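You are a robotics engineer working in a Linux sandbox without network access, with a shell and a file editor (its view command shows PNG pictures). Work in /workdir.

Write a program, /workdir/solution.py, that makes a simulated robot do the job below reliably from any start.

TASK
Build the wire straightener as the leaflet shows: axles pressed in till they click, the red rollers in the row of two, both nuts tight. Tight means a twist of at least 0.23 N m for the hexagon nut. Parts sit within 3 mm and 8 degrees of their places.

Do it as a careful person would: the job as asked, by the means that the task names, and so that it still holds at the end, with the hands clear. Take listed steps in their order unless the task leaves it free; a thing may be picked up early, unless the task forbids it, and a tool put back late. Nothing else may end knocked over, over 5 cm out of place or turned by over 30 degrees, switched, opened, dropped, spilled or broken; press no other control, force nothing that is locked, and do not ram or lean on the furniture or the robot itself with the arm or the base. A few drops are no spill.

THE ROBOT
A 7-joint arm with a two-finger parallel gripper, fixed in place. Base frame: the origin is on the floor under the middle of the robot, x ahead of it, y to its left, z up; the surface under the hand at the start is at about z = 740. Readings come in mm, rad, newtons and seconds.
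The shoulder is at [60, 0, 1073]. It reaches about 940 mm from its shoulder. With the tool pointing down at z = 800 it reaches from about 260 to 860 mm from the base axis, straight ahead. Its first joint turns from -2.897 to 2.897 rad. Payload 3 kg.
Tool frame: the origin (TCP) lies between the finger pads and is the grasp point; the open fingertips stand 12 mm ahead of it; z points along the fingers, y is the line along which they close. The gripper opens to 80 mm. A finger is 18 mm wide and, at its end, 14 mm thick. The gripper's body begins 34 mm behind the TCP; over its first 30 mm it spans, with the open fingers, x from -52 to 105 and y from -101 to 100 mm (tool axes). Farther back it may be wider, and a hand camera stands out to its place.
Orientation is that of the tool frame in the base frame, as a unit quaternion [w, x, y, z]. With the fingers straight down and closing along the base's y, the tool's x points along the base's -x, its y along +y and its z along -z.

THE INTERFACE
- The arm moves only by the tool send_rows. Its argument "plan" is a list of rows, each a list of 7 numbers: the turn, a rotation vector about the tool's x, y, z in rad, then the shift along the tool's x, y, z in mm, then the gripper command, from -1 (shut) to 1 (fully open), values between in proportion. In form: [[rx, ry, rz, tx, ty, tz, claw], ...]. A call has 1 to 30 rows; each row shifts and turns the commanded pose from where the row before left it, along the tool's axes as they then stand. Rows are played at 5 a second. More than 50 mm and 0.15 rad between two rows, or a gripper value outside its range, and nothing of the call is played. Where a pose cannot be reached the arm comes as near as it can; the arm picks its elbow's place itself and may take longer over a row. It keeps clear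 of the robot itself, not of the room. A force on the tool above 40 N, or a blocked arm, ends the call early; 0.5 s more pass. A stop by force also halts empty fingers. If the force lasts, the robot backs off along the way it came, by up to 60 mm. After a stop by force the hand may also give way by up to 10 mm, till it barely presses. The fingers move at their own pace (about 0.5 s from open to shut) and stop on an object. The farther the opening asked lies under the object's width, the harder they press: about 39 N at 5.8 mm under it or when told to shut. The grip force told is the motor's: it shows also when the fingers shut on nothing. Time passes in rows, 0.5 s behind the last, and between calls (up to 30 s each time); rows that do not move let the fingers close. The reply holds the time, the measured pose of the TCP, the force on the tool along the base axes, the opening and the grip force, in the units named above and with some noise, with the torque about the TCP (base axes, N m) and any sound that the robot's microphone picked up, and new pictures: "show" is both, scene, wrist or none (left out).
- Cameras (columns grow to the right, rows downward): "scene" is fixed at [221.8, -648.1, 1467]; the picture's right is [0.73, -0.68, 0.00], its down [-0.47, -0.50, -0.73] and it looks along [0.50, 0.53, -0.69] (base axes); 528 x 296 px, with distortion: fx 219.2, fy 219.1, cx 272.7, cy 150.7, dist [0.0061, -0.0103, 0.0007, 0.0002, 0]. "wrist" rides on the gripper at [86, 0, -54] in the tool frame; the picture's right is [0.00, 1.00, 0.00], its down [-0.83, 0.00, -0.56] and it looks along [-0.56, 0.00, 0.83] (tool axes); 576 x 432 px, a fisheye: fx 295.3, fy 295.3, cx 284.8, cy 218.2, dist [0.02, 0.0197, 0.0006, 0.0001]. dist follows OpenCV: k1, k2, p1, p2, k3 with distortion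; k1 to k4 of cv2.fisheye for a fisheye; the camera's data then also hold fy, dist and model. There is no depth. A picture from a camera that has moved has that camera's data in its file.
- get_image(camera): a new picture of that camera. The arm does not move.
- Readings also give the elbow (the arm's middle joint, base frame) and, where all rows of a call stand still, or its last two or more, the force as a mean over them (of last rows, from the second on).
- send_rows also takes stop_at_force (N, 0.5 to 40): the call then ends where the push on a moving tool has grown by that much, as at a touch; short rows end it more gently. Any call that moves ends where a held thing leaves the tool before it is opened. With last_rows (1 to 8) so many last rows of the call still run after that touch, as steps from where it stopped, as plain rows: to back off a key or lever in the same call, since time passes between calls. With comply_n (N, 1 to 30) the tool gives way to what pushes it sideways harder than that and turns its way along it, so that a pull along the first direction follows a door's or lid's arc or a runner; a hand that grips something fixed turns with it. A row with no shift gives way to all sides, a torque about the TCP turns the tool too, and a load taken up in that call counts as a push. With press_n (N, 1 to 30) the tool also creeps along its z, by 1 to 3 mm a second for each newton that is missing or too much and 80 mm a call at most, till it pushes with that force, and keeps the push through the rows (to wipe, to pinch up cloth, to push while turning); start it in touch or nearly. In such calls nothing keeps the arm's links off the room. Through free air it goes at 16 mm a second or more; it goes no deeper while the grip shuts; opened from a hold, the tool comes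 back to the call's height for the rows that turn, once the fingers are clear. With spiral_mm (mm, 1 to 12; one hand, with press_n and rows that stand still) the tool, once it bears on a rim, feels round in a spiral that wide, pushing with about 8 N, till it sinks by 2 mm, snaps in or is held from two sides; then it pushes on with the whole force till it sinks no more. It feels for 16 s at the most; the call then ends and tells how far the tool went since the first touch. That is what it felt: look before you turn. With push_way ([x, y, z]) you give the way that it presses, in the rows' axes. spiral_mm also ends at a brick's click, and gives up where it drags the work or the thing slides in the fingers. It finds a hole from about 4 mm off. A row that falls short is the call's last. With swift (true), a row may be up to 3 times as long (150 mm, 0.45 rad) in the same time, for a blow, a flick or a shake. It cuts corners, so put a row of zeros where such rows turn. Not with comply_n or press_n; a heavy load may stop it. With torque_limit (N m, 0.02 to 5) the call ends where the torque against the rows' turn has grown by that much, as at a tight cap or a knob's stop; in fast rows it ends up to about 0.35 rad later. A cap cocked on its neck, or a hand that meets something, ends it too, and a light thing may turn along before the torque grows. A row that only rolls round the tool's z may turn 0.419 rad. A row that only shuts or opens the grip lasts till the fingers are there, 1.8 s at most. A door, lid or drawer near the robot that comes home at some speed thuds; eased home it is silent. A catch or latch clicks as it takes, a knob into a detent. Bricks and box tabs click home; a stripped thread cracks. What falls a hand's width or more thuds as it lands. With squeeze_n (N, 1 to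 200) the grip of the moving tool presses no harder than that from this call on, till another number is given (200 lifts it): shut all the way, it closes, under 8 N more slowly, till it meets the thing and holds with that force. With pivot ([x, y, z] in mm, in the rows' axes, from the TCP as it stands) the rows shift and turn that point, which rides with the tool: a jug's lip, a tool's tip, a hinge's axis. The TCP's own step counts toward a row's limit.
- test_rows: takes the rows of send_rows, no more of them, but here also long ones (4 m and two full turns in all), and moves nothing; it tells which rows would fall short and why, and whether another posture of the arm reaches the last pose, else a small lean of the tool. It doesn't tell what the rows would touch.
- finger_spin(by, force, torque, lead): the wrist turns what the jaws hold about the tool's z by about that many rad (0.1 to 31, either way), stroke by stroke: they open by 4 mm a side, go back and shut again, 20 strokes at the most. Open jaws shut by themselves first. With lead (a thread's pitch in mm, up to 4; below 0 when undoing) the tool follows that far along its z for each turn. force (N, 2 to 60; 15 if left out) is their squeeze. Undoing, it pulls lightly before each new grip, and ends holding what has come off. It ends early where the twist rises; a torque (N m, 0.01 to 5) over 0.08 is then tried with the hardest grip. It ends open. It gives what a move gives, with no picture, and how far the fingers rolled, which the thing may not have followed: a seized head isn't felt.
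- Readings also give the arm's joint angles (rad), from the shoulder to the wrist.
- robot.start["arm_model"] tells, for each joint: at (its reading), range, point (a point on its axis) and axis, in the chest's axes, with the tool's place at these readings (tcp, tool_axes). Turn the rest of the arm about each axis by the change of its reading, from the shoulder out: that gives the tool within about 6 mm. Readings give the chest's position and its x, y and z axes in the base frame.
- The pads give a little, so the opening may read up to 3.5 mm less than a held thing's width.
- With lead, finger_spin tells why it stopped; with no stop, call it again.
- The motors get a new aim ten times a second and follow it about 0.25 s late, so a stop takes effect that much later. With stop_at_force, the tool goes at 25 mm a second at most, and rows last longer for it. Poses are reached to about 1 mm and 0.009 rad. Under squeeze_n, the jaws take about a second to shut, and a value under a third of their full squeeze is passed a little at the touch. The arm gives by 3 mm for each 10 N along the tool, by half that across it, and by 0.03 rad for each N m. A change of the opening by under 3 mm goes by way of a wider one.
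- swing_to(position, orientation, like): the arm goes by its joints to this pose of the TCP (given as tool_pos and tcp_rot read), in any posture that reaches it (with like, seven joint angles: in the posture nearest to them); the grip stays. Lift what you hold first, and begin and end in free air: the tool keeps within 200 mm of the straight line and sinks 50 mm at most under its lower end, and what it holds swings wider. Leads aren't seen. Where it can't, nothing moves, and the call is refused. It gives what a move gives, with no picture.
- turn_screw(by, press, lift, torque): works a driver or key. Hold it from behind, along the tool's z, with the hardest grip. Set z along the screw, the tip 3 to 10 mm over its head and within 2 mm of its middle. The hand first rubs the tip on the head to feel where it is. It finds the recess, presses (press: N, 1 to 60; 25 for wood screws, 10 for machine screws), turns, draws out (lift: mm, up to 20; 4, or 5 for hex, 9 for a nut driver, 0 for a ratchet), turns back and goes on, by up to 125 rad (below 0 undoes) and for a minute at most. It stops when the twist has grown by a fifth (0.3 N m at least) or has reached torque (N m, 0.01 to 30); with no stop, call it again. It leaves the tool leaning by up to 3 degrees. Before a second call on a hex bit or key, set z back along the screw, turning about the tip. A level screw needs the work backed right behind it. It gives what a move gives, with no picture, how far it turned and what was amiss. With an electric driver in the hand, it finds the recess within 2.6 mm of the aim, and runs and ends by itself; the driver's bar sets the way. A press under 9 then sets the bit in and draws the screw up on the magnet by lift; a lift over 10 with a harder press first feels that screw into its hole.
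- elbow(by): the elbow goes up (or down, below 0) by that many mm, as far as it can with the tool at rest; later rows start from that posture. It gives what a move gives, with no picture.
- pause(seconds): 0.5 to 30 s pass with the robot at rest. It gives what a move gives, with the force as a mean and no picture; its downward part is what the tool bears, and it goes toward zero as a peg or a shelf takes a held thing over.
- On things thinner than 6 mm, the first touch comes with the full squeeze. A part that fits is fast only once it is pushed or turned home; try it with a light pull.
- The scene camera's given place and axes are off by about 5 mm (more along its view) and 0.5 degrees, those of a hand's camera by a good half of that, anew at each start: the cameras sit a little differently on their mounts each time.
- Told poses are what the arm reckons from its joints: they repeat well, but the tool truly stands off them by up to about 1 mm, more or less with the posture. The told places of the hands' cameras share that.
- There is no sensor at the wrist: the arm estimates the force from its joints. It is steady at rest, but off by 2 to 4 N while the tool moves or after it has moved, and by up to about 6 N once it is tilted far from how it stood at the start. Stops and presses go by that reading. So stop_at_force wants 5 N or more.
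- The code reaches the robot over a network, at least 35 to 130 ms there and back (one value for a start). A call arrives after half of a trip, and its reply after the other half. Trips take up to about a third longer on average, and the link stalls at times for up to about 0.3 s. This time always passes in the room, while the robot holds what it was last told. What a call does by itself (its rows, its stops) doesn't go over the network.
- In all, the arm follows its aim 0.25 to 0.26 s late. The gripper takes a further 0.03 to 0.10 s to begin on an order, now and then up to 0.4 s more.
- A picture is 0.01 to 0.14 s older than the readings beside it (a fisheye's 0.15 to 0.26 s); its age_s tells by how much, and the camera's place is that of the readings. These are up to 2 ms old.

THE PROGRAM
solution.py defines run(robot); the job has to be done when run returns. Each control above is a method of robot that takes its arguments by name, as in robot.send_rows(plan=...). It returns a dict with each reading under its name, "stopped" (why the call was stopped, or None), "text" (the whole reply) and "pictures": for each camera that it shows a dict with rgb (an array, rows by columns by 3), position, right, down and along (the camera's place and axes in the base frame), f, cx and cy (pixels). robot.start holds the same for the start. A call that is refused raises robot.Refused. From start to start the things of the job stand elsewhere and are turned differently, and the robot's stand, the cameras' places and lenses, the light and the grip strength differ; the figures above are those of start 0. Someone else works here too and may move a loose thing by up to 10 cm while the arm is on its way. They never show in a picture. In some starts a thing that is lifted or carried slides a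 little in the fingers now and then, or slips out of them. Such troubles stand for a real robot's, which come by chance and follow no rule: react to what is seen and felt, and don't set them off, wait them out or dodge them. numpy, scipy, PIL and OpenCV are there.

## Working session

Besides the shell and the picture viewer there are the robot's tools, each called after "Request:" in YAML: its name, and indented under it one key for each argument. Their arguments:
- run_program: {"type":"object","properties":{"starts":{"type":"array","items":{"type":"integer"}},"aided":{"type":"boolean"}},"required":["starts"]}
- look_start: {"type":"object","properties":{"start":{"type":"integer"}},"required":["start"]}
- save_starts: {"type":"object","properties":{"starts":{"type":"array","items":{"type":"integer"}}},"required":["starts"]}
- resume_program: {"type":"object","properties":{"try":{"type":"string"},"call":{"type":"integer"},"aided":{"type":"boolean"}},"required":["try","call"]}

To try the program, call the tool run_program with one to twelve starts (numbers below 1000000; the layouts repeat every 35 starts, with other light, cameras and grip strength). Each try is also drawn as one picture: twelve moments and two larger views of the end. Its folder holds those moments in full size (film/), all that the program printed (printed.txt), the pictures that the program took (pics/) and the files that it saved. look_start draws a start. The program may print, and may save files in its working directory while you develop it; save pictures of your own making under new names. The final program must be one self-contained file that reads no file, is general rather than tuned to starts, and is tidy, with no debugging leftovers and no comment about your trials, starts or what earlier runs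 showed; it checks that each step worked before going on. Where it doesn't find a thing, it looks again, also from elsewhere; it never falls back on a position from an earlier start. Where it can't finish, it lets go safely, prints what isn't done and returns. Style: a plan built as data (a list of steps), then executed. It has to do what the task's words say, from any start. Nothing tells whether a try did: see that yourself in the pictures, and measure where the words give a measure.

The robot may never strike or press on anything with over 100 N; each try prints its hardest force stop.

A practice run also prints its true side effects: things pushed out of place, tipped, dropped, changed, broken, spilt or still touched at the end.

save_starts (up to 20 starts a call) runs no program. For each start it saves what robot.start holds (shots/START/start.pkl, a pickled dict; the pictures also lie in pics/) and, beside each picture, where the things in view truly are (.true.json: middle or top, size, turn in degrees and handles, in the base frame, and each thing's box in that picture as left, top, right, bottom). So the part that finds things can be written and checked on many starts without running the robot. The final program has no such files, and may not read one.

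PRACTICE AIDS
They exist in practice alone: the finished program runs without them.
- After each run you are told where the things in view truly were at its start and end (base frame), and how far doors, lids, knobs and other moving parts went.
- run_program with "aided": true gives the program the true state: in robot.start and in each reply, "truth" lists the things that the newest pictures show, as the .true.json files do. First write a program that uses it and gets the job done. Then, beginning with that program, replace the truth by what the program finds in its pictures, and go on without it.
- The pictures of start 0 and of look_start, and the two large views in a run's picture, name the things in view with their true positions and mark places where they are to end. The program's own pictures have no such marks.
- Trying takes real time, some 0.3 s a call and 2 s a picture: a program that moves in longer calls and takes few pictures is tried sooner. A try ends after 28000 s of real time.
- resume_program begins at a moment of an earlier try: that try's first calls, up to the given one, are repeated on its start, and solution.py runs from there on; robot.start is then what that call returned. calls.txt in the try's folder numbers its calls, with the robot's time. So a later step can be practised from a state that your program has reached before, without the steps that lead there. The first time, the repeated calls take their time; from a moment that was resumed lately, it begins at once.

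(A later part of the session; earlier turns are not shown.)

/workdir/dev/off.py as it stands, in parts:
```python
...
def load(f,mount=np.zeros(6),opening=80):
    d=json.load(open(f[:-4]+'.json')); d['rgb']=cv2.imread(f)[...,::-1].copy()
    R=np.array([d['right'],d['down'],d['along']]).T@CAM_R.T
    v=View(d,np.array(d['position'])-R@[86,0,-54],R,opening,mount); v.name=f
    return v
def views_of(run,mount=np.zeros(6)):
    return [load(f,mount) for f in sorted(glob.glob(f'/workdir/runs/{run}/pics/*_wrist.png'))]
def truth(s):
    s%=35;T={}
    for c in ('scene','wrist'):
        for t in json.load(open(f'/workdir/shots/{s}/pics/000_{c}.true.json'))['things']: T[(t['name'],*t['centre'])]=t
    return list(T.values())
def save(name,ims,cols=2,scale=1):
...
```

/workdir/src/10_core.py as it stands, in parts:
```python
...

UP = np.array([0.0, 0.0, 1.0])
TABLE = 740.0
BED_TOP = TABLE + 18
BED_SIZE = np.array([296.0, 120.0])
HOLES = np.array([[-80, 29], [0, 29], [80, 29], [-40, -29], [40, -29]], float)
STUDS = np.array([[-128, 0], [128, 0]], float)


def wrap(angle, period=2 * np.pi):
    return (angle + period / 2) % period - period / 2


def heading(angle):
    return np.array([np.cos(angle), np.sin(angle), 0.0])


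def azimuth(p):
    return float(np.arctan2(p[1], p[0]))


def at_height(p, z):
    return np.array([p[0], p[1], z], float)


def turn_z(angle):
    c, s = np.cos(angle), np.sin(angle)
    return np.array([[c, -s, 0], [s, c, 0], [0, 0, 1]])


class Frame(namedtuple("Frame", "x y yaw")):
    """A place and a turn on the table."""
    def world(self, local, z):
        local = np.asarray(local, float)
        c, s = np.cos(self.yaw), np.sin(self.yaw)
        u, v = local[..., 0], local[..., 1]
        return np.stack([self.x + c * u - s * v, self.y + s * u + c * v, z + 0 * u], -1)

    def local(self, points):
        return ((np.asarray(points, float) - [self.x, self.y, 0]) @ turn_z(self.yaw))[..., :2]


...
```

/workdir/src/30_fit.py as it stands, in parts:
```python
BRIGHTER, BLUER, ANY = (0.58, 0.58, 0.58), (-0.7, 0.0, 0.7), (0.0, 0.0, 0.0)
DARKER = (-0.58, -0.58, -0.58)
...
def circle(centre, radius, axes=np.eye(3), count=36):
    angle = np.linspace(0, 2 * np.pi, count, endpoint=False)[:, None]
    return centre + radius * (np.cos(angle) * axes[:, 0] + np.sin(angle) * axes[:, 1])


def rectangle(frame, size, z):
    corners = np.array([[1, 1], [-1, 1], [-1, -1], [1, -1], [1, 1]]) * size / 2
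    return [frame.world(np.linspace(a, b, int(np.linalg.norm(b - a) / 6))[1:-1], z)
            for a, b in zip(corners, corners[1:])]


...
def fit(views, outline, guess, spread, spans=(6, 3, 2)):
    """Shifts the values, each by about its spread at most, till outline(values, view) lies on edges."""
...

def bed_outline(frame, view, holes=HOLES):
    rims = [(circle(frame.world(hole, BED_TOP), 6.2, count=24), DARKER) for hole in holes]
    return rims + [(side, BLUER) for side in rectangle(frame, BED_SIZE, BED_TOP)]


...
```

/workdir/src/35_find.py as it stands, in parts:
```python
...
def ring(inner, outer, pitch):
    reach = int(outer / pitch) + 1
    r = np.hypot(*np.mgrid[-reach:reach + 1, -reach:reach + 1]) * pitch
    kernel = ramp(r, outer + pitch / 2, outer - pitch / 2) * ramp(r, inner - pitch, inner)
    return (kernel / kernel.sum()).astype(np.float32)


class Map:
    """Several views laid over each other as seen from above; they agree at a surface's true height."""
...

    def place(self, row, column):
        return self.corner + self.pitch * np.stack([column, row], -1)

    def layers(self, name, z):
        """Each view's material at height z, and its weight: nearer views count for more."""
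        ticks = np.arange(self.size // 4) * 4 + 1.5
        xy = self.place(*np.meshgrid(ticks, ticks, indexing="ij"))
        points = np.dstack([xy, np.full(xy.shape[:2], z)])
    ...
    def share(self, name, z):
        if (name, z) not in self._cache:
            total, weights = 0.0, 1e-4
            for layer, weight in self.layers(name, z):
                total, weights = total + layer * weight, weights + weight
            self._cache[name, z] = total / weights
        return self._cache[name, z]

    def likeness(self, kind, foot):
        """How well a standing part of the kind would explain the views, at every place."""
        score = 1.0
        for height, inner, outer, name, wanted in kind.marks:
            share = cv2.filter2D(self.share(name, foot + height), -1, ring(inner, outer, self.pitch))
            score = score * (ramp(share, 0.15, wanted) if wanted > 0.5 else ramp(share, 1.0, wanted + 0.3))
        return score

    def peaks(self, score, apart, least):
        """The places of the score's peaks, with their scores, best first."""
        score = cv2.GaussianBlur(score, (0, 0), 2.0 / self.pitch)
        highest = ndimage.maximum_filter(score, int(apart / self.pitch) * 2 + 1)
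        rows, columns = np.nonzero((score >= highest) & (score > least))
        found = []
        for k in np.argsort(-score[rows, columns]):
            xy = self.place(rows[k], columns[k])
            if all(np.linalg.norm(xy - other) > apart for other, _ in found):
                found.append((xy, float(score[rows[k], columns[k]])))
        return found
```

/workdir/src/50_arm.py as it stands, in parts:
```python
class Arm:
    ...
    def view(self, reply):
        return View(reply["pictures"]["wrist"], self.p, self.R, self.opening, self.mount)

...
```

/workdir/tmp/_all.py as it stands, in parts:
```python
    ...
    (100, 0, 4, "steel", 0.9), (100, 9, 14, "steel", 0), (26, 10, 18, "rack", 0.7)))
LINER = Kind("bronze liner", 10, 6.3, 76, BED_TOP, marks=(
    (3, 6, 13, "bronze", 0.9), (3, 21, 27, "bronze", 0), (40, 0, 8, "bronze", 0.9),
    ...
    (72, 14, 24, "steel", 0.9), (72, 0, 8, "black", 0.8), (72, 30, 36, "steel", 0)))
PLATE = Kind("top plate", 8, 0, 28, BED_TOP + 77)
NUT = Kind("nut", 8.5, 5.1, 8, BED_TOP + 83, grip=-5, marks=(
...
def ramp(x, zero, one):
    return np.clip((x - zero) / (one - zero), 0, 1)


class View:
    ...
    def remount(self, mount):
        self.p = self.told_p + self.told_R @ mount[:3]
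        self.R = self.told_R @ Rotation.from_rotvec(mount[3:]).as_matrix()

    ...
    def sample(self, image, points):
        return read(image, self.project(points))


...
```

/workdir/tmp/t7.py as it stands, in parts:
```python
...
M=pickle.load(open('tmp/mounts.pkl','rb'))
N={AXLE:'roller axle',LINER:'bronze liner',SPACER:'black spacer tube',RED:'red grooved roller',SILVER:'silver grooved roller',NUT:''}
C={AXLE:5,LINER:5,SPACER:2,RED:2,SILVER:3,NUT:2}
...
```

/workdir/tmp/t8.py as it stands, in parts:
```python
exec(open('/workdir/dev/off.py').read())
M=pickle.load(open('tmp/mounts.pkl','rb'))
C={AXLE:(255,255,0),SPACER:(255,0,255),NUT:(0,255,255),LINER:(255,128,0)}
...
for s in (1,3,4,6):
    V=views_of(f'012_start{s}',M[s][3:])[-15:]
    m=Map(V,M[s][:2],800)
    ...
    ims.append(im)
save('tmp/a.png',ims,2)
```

```bash
cd /workdir && cat > src/15_kinds.py <<'E'
@dataclass(frozen=True)
class Kind:
    """A sort of part, with the heights of its foot when loose and when fitted.

    The fingers take it grip mm under its top. Each mark is a ring by which it is known:
    (height over the foot, inner radius, outer radius, material, share that rules it out,
    share that confirms it).
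    """
    name: str
    radius: float
    bore: float
    height: float
    seat: float
    marks: tuple = ()
    foot: float = TABLE
    grip: float = 7.0


AXLE = Kind("axle", 6, 0, 100, BED_TOP - 12, foot=TABLE + 4, grip=9, marks=(
    (100, 0, 4, "steel", 0.15, 0.8), (100, 9, 14, "steel", 1.0, 0.3), (26, 10, 18, "rack", 0.15, 0.7)))
LINER = Kind("bronze liner", 10, 6.3, 76, BED_TOP, marks=(
    (3, 6, 13, "bronze", 0.15, 0.9), (3, 21, 27, "bronze", 0.9, 0.3), (40, 0, 8, "bronze", 0.15, 0.9),
    (70, 0, 8, "bronze", 0.15, 0.7), (76, 15, 20, "bronze", 1.0, 0.4)))
SPACER = Kind("spacer tube", 12, 5.5, 77, BED_TOP, marks=(
    (5, 0, 9, "black", 0.15, 0.8), (5, 17, 22, "black", 0.9, 0.3), (40, 0, 9, "black", 0.15, 0.8),
    (77, 0, 4, "black", 0.15, 0.9), (77, 17, 22, "black", 0.9, 0.3)))
RED = Kind("red roller", 26, 10.75, 72, BED_TOP + 3, marks=(
    (72, 14, 24, "red", 0.15, 0.9), (72, 0, 8, "red", 1.0, 0.3), (72, 30, 36, "red", 1.0, 0.4),
    (30, 10, 22, "red", 0.15, 0.8)))
SILVER = Kind("silver roller", 26, 10.75, 72, BED_TOP + 3, marks=(
    (72, 14, 24, "steel", 0.15, 0.9), (72, 0, 8, "black", 0.1, 0.7), (72, 30, 36, "steel", 1.0, 0.4)))
PLATE = Kind("top plate", 8, 0, 28, BED_TOP + 77)
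NUT = Kind("nut", 8.5, 5.1, 8, BED_TOP + 83, grip=-5, marks=(
    (8, 6, 8.5, "steel", 0.3, 0.8), (8, 15, 21, "steel", 0.5, 0.15), (0, 15, 24, "bench", 0.3, 0.7)))

Step = namedtuple("Step", "kind seat")
PLAN = [*(Step(AXLE, hole) for hole in HOLES),
        *(Step(LINER, hole) for hole in HOLES),
        *(Step(SPACER, stud) for stud in STUDS),
        *(Step(RED, hole) for hole in ROW_OF_TWO),
        *(Step(SILVER, hole) for hole in ROW_OF_THREE),
        Step(PLATE, np.zeros(2)),
        *(Step(NUT, stud) for stud in STUDS)]
E
python3 - <<'E'
s=open('src/10_core.py').read()
a=s.index('UP = ');b=s.index('def wrap')
s=s[:a]+'''UP = np.array([0.0, 0.0, 1.0])
SHOULDER = np.array([60.0, 0.0, 1073.0])
TABLE = 740.0
BED_TOP = TABLE + 18
STUD_TOP = TABLE + 120
BED_SIZE = np.array([296.0, 120.0])
PLATE_SIZE = np.array([288.0, 86.0])
RACK_SIZE = np.array([210.0, 42.0])
ROW_OF_THREE = np.array([[-80.0, 29.0], [0.0, 29.0], [80.0, 29.0]])
ROW_OF_TWO = np.array([[-40.0, -29.0], [40.0, -29.0]])
HOLES = np.vstack([ROW_OF_THREE, ROW_OF_TWO])
STUDS = np.array([[-128.0, 0.0], [128.0, 0.0]])


'''+s[b:]
s=s.replace('''def at_height(p, z):''','''def apart(a, b):
    return float(np.hypot(a[0] - b[0], a[1] - b[1]))


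def at_height(p, z):''')
s=s.replace('''        return ((np.asarray(points, float) - [self.x, self.y, 0]) @ turn_z(self.yaw))[..., :2]
''','''        return (np.asarray(points, float)[..., :2] - self[:2]) @ turn_z(self.yaw)[:2, :2]

    def turned(self, angle):
        return self._replace(yaw=self.yaw + angle)
''')
open('src/10_core.py','w').write(s)

s=open('src/35_find.py').read()
a=s.index('    def likeness')
s=s[:a]+'''    def likeness(self, kind, foot):
        """How well a standing part of the kind would explain the views, at every place."""
        score = 1.0
        for height, inner, outer, name, *limits in kind.marks:
            kernel = ring(inner, outer, self.pitch)
            score = score * ramp(cv2.filter2D(self.share(name, foot + height), -1, kernel), *limits)
        return cv2.GaussianBlur(score, (0, 0), 1.5 / self.pitch)

    def peaks(self, score, spacing, least):
        """The places of the score's peaks, with their scores, best first."""
        highest = ndimage.maximum_filter(score, int(spacing / self.pitch) + 1)
        rows, columns = np.nonzero((score >= highest) & (score > least))
        found = []
        for k in np.argsort(-score[rows, columns]):
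            place = Frame(*self.place(rows[k], columns[k]), 0.0)
            if all(apart(place, other) > spacing for other, _ in found):
                found.append((place, float(score[rows[k], columns[k]])))
        return found

    def match(self, share, pattern, yaws):
        """The frame in which the share is most inside and least outside the pattern, and the score."""
        reach = int(260 / self.pitch)
        offsets = np.dstack(np.mgrid[-reach:reach + 1, -reach:reach + 1][::-1]) * self.pitch
        best = None, -np.inf
        for yaw in yaws:
            inside, outside = pattern(*Frame(0, 0, yaw).local(offsets).transpose(2, 0, 1))
            kernel = (inside / inside.sum() - outside / outside.sum()).astype(np.float32)
            score = cv2.filter2D(share, -1, kernel, borderType=cv2.BORDER_CONSTANT)
            at = np.unravel_index(score.argmax(), score.shape)
            if score[at] > best[1]:
                best = Frame(*self.place(*at), yaw), float(score[at])
        return best

    def slab(self, share, size):
        def pattern(u, v):
            out = np.maximum(np.abs(u) - size[0] / 2, np.abs(v) - size[1] / 2)
            return out < 0, (out > 0) & (out < 24)

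        return self.match(share, pattern, np.arange(0, np.pi, 0.04))

    def leaflet(self, away):
        """The middle of the leaflet's foot, turned away from the robot."""
        def pattern(u, v):
            paper = (u > 0) & (np.abs(v) < 210)
            return paper & (u < 90), ~paper & (np.abs(u - 10) < 40) & (np.abs(v) < 245)

        return self.match(self.share("steel", TABLE), pattern, away + np.arange(-0.8, 0.8, 0.04))

    def cells(self, mask):
        return self.place(*np.nonzero(mask))

    def disc(self, diameter):
        return cv2.getStructuringElement(cv2.MORPH_ELLIPSE, (int(diameter / self.pitch) | 1,) * 2)

    def bench(self):
        """The mask of the bench that lies round the map's middle."""
        top = (self.share("bench", TABLE) > 0.7).astype(np.uint8)
        labels, _ = ndimage.label(cv2.morphologyEx(top, cv2.MORPH_OPEN, self.disc(14)))
        inner = labels[self.size // 3:-self.size // 3, self.size // 3:-self.size // 3]
        ours = labels == np.bincount(inner[inner > 0], minlength=1).argmax()
        hull = cv2.convexHull(cv2.findNonZero(ours.astype(np.uint8)))
        return cv2.fillConvexPoly(np.zeros_like(top), hull, 1) > 0
'''
s=s.replace("    def place(self, row, column):\n        return self.corner + self.pitch * np.stack([column, row], -1)\n","    def place(self, row, column):\n        return self.corner + self.pitch * np.stack([column, row], -1)\n\n    @property\n    def places(self):\n        return self.place(*np.mgrid[:self.size, :self.size])\n")
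open('src/35_find.py','w').write(s)

s=open('src/30_fit.py').read()
a=s.index('def bed_outline')
s=s[:a]+'''def bed_outline(frame, holes):
    rims = [(circle(frame.world(hole, BED_TOP), 6.2, count=24), DARKER) for hole in holes]
    return rims + [(side, BLUER) for side in rectangle(frame, BED_SIZE, BED_TOP)]


def part_outline(kind, frame, foot, slack=(0.0, 0.0)):
    """The edges on top of a standing part; slack widens its outer and its inner rim."""
    if kind is PLATE:
        holes = [(hole, 7.2) for hole in HOLES] + [(stud, 6.2) for stud in STUDS]
        rims = [circle(frame.world(at, foot + 6), radius + slack[1], count=24) for at, radius in holes]
        return [(line, ANY) for line in rims + rectangle(frame, PLATE_SIZE + 2 * slack[0], foot + 6)]
    top = at_height(frame, foot + kind.height)
    if kind is NUT:
        flat = [[kind.radius + slack[0], along] for along in np.linspace(-3.5, 3.5, 6)]
        flats = [frame.turned((k + 0.5) * np.pi / 3).world(flat, top[2]) for k in range(6)]
        return [(line, ANY) for line in flats + [circle(top, kind.bore + slack[1], count=18)]]
    if kind is AXLE:
        return [(circle(top - UP, kind.radius - 0.6 + slack[0]), ANY)]
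    return [(circle(top - 0.5 * UP, kind.radius - 0.4 + slack[0]), ANY),
            (circle(top - (kind.radius > 20) * 1.5 * UP, kind.bore + slack[1], count=54), DARKER)]


def fit_part(views, kind, guess, foot):
    """The exact place of a standing part, and the share of its outline that the views bear out."""
    def outline(values, view):
        return part_outline(kind, Frame(*values[:3]), foot, values[3:])

    turns = {PLATE: (0, np.pi), NUT: np.arange(4) * np.pi / 12}.get(kind, [0])
    spans = (10, 5, 3, 2) if kind is PLATE else (4, 3, 2)
    fits = [fit(views, outline, [*guess.turned(turn), 0, 0], [4, 4, 0.15, 0.3, 0.3], spans)
            for turn in turns]
    values, support = max(fits, key=lambda result: result.support)
    return Frame(*values[:3]), support


def calibrate(views, bed):
    """Fits the bed's place and the camera's mount to several views of the bare bed."""
    def outline(values, view):
        view.remount(values[3:])
        return bed_outline(Frame(*values[:3]), HOLES)

    spread = [10, 10, 0.1, 3, 3, 4, 0.006, 0.006, 0.006]
    fits = [fit(views, outline, [*bed.turned(turn), *np.zeros(6)], spread, (12, 8, 4, 2, 2))
            for turn in (0, np.pi)]
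    return max(fits, key=lambda result: result.support)
'''
open('src/30_fit.py','w').write(s)
E
cat > src/40_scene.py <<'E'
@dataclass(eq=False)
class Part:
    kind: Kind
    place: Frame
    foot: float

    @property
    def top(self):
        return self.foot + self.kind.height

    def cloud(self):
        if self.kind is PLATE:
            return np.vstack([block(self.place, PLATE_SIZE, self.foot + 6),
                              block(self.place, np.array([60.0, 16.0]), self.top)])
        rings = [circle(at_height(self.place, 0), self.kind.radius * k, count=20) for k in (1, 0.5)]
        return pillars(np.vstack(rings), self.top)


def pillars(places, tops):
    """Points from the tops down to the bench."""
    tops = np.column_stack([places[:, :2], np.broadcast_to(tops, len(places))])
    points = (tops - np.arange(0, 280, 14)[:, None, None] * UP).reshape(-1, 3)
    return points[points[:, 2] > TABLE]


def block(frame, size, top):
    u, v = (np.linspace(-side / 2, side / 2, int(side / 8) + 2) for side in size)
    return pillars(frame.world(np.dstack(np.meshgrid(u, v)).reshape(-1, 2), 0), top)


class Scene:
    """What stands where: the bed with what is fitted, the loose parts, and the things to keep off."""

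    def __init__(self):
        self.bed = None
        self.rack = None
        self.done = []
        self.loose = []
        self.fixtures = np.zeros((0, 3))
        self.room = np.zeros((0, 2))

    def wanted(self, kind):
        return sum(step.kind is kind for step in PLAN[len(self.done):])

    def fitted(self, step):
        return Part(step.kind, Frame(*self.bed.world(step.seat, 0)[:2], self.bed.yaw), step.kind.seat)

    def cloud(self, loose, steps=None):
        """Points on everything that the hand could touch, with these parts loose and these fitted."""
        studs = [pillars(circle(stud, 5, count=8), STUD_TOP) for stud in self.bed.world(STUDS, 0)]
        parts = loose + [self.fitted(step) for step in (self.done if steps is None else steps)]
        clouds = [self.fixtures, block(self.bed, BED_SIZE, BED_TOP), *studs]
        if self.rack:
            clouds.append(block(self.rack, RACK_SIZE, TABLE + 30))
        return np.vstack(clouds + [part.cloud() for part in parts])

    def read(self, views):
        """Finds the loose parts and the things round them in views of the whole bench."""
        fine, rough = Map(views, self.bed, 780), Map(views, self.bed, 780, 4.0)
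        leaflet, score = rough.leaflet(azimuth(self.bed))
        places = fine.places
        area = fine.bench() & ~covers(self.bed, BED_SIZE, places)
        self.fixtures = np.zeros((0, 3))
        if score > 0.5:
            sheet = np.dstack(np.mgrid[0:160:8, -220:221:10]).reshape(-1, 2)
            self.fixtures = pillars(leaflet.world(sheet, 0), TABLE + 12 + np.minimum(1.8 * sheet[:, 0], 258))
            area &= ~covers(Frame(*leaflet.world([200, 0], 0)[:2], leaflet.yaw), [410, 440], places)
        self.loose = []
        if self.wanted(PLATE):
            on_bench = cv2.resize(area.astype(np.float32), (rough.size,) * 2)
            guess, score = rough.slab(rough.share("steel", TABLE + 6) * on_bench, PLATE_SIZE)
            if score > 0.45:
                self.loose.append(Part(PLATE, guess, TABLE))
                area &= ~covers(guess, PLATE_SIZE + 8, places)
        guess, score = rough.slab(rough.share("rack", TABLE + 30) * cv2.resize(
            area.astype(np.float32), (rough.size,) * 2), RACK_SIZE)
        self.rack = guess if score > 0.3 else None
        for kind in (RED, SILVER, LINER, SPACER, AXLE, NUT):
            for place, _ in fine.peaks(fine.likeness(kind, kind.foot) * area, 2 * kind.radius + 8, 0.5):
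                taken = [part for part in self.loose if part.kind is kind]
                clash = any(apart(place, part.place) < part.kind.radius + kind.radius for part in self.loose)
                if len(taken) < self.wanted(kind) and not clash:
                    self.loose.append(Part(kind, place, kind.foot))
        for part in self.loose:
            area &= np.linalg.norm(places - part.place[:2], axis=-1) > part.kind.radius + 16
        if self.rack:
            area &= ~covers(self.rack, RACK_SIZE + 16, places)
        area &= ~covers(self.bed, BED_SIZE + 24, places)
        self._note_clutter(fine, area)

    def _note_clutter(self, fine, area):
        sparse = np.zeros_like(area)
        sparse[::5, ::5] = True
        cartons = (fine.share("carton", TABLE + 45) > 0.5) & (np.linalg.norm(fine.places, axis=-1) > 500)
        cartons = cv2.morphologyEx(cartons.astype(np.uint8), cv2.MORPH_OPEN, fine.disc(44))
        cartons = cv2.dilate(cartons, fine.disc(20)) > 0
        low = (fine.share("bench", TABLE) < 0.3) & (cv2.erode(area.astype(np.uint8), fine.disc(12)) > 0)
        self.fixtures = np.vstack([self.fixtures, pillars(fine.cells(cartons & sparse), TABLE + 95),
                                   pillars(fine.cells(low)[::6], TABLE + 35)])
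        self.room = fine.cells((cv2.erode(fine.bench().astype(np.uint8), fine.disc(140)) > 0) & sparse)


def covers(frame, size, places):
    return (np.abs(frame.local(places)) < np.array(size) / 2).all(-1)
E
cat > tmp/t9.py <<'E'
exec(open('/workdir/dev/off.py').read())
M=pickle.load(open('tmp/mounts.pkl','rb'))
N={AXLE:'roller axle',LINER:'bronze liner',SPACER:'black spacer tube',RED:'red grooved roller',SILVER:'silver grooved roller',NUT:'',PLATE:'top plate'}
def show(sc,V):
    m=Map(V,sc.bed,780)
    tot=0;wt=1e-4
    for v in V: v.material=(lambda old,v: (lambda n: v.rgb[...,n] if n in (0,1,2) else old(n)))(v.material,v)
    im=np.ascontiguousarray(np.dstack([m.share(k,TABLE) for k in range(3)]).astype(np.uint8))
    px=lambda p:((np.array(p[:2])-m.corner)/2).astype(int)
    c=sc.cloud(sc.loose); c=c[np.argsort(c[:,2])]
    for p in c:
        x,y=px(p)
        if 0<=x<m.size and 0<=y<m.size: im[y,x]=(0,255,0) if p[2]<780 else (255,255,0) if p[2]<840 else (255,0,255)
    for p in sc.loose: cv2.putText(im,p.kind.name[:3],tuple((px(p.place)+[6,0]).tolist()),0,.4,(255,255,255))
    return im
if __name__=='__main__':
  ims=[]
  for s in M:
    V=views_of(f'012_start{s}',M[s][3:])[-15:]
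    t0=time.time()
    sc=Scene(); sc.bed=Frame(*M[s][:3]); sc.read(V)
    print(s,round(time.time()-t0,1),len(sc.loose),len(sc.fixtures),sc.rack is not None)
    out=[]
    for p in sc.loose:
        T=np.array([t['centre'][:2] for t in truth(s) if t['name']==N[p.kind]]+[[0,0]])
        W=sorted(V,key=lambda v:np.linalg.norm(v.p-at_height(p.place,p.top))+1e3*(v.sample(v.open,at_height(p.place,p.top)[None,None])[0,0]<1))[:2]
        f,sup=fit_part(W,p.kind,p.place,p.foot)
        out.append(f"{p.kind.name[:3]} {min(np.linalg.norm(T-f[:2],axis=1).min(),9):.1f}/{sup:.2f}")
    print('  ',' '.join(out))
    ims.append(show(sc,V))
  save('tmp/a.png',[ims[i] for i in (0,3,4,5)],2)
E
python3 tmp/t9.py
```

```text
1 6.5 20 33179 TrueTraceback (most recent call last):
  File "/workdir/tmp/t9.py", line 27, in <module>
    f,sup=fit_part(W,p.kind,p.place,p.foot)
          ~~~~~~~~^^^^^^^^^^^^^^^^^^^^^^^^^
  File "/workdir/tmp/_all.py", line 297, in fit_part
    fits = [fit(views, outline, [*guess.turned(turn), 0, 0], [4, 4, 0.15, 0.3, 0.3], spans)
            ~~~^^^^^^^^^^^^^^^^^^^^^^^^^^^^^^^^^^^^^^^^^^^^^^^^^^^^^^^^^^^^^^^^^^^^^^^^^^^^
  File "/workdir/tmp/_all.py", line 262, in fit
    values = least_squares(misses, values, loss="cauchy", f_scale=span / 4, x_scale=spread,
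             ~~~~~~~~~~~~~^^^^^^^^^^^^^^^^^^^^^^^^^^^^^^^^^^^^^^^^^^^^^^^^^^^^^^^^^^^^^^^^^
                           max_nfev=12).x
                           ^^^^^^^^^^^^
    return func(*args, **kwargs)
    result = trf(vector_fun.fun, vector_fun.jac, x0, f0, J0, lb, ub, ftol, xtol,
                 gtol, max_nfev, x_scale, loss_function, tr_solver,
                 tr_options.copy(), verbose, callback=callback_wrapped)
    return trf_no_bounds(
        fun, jac, x0, f0, J0, ftol, xtol, gtol, max_nfev, x_scale,
        loss_function, tr_solver, tr_options, verbose, callback=callback)
    f_new = fun(x_new)
    self._update_fun()
    ~~~~~~~~~~~~~~~~^^
    self.f = self.fun_wrapped(xp_copy(self.x))
             ~~~~~~~~~~~~~~~~^^^^^^^^^^^^^^^^^
    return np.atleast_1d(self.fun(x))
                         ~~~~~~~~^^^
    return self.f(x, *self.args, **self.kwargs)
           ~~~~~~^^^^^^^^^^^^^^^^^^^^^^^^^^^^^^
  File "/workdir/tmp/_all.py", line 259, in misses
    parts.append(((view.project(points) - edge) * out).sum(1)[clear])
                   ~~~~~~~~~~~~~~~~~~~~~^~~~~~
ValueError: operands could not be broadcast together with shapes (282,2) (284,2) 
```

View /workdir/tmp/a.png

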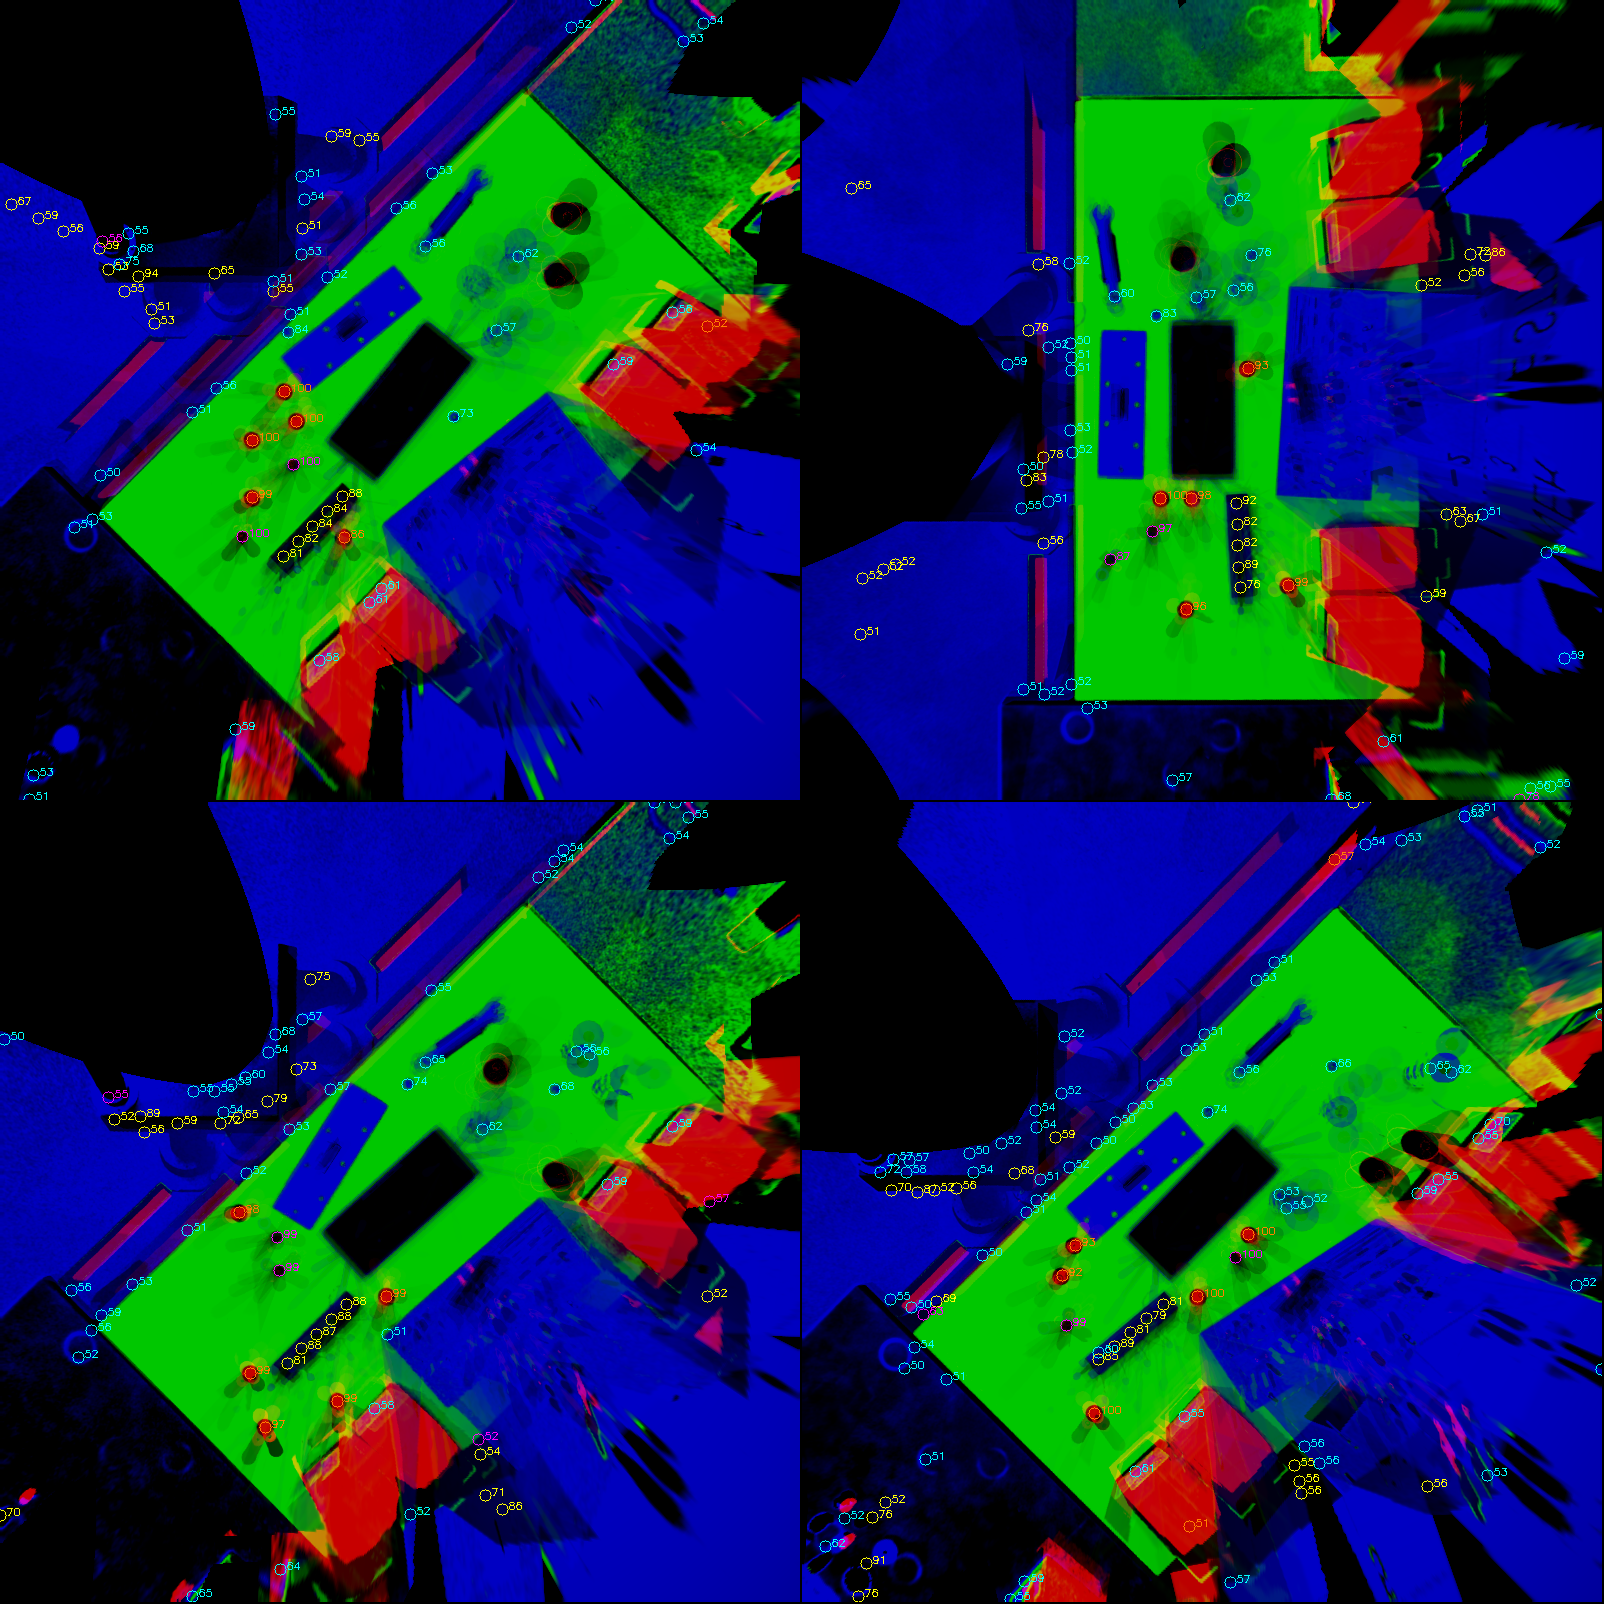

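```bash
cd /workdir && sed -i 's/rectangle(frame, PLATE_SIZE + 2 \* slack\[0\], foot + 6)/rectangle(frame, PLATE_SIZE, foot + 6)/' src/30_fit.py && python3 tmp/t9.py 2>&1 | tail -20
```

```text
1 5.9 20 33179 True
   top 1.0/0.99 red 1.1/0.81 red 0.6/0.86 sil 2.5/0.61 sil 0.8/0.65 sil 1.1/0.96 bro 0.9/0.76 bro 1.2/0.67 bro 1.0/0.69 bro 0.7/0.64 bro 0.8/0.95 spa 0.9/0.62 spa 1.0/0.75 axl 9.0/0.81 axl 9.0/0.56 axl 9.0/0.65 axl 3.6/0.68 axl 1.0/0.54 nut 9.0/0.74 nut 9.0/0.65
2 6.2 20 23602 True
   top 0.8/0.92 red 2.0/0.86 red 1.8/0.88 sil 2.7/0.71 sil 1.4/0.94 sil 1.3/0.86 bro 1.0/1.00 bro 0.4/1.00 bro 1.0/1.00 bro 2.5/0.96 bro 0.8/1.00 spa 0.1/0.91 spa 0.2/0.95 axl 9.0/0.61 axl 9.0/0.88 axl 9.0/0.81 axl 1.9/0.72 axl 0.8/0.86 nut 9.0/0.80 nut 9.0/0.91
3 6.3 20 29539 True
   top 1.4/0.93 red 0.7/0.87 red 1.1/0.68 sil 1.3/0.85 sil 1.3/0.89 sil 1.9/0.63 bro 0.7/0.88 bro 0.8/0.91 bro 0.7/0.94 bro 0.8/0.94 bro 1.7/0.58 spa 1.0/0.74 spa 1.2/0.91 axl 0.6/0.69 axl 9.0/0.82 axl 0.2/0.62 axl 9.0/0.79 axl 9.0/0.78 nut 9.0/0.99 nut 9.0/0.63
4 6.2 20 23983 True
   top 0.7/0.76 red 1.0/0.79 red 0.5/0.54 sil 1.0/0.71 sil 1.3/0.86 sil 3.8/0.84 bro 2.8/1.00 bro 0.5/1.00 bro 1.2/0.77 bro 0.5/0.73 bro 1.4/1.00 spa 0.5/0.64 spa 1.2/0.67 axl 9.0/0.60 axl 9.0/0.74 axl 1.5/0.85 axl 9.0/0.88 axl 0.9/0.86 nut 9.0/0.99 nut 9.0/0.77
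5 5.8 20 34652 True
   top 1.0/0.97 red 0.8/0.80 red 0.5/0.78 sil 1.2/0.68 sil 0.9/0.70 sil 1.0/0.64 bro 1.6/0.91 bro 1.2/1.00 bro 2.5/0.72 bro 0.5/0.79 bro 0.9/0.77 spa 0.8/0.67 spa 0.8/0.69 axl 9.0/0.64 axl 9.0/0.54 axl 9.0/0.81 axl 1.5/0.81 axl 0.4/0.75 nut 9.0/0.82 nut 9.0/0.77
6 5.9 20 24532 True
   top 0.9/0.97 red 3.0/0.92 red 1.8/0.72 sil 1.6/0.91 sil 2.3/0.69 sil 2.3/0.84 bro 0.7/1.00 bro 1.3/0.89 bro 0.8/1.00 bro 0.4/0.85 bro 1.0/1.00 spa 1.0/0.78 spa 0.7/0.93 axl 0.3/0.93 axl 0.9/1.00 axl 9.0/0.83 axl 9.0/0.81 axl 9.0/0.73 nut 9.0/0.96 nut 9.0/0.94
```

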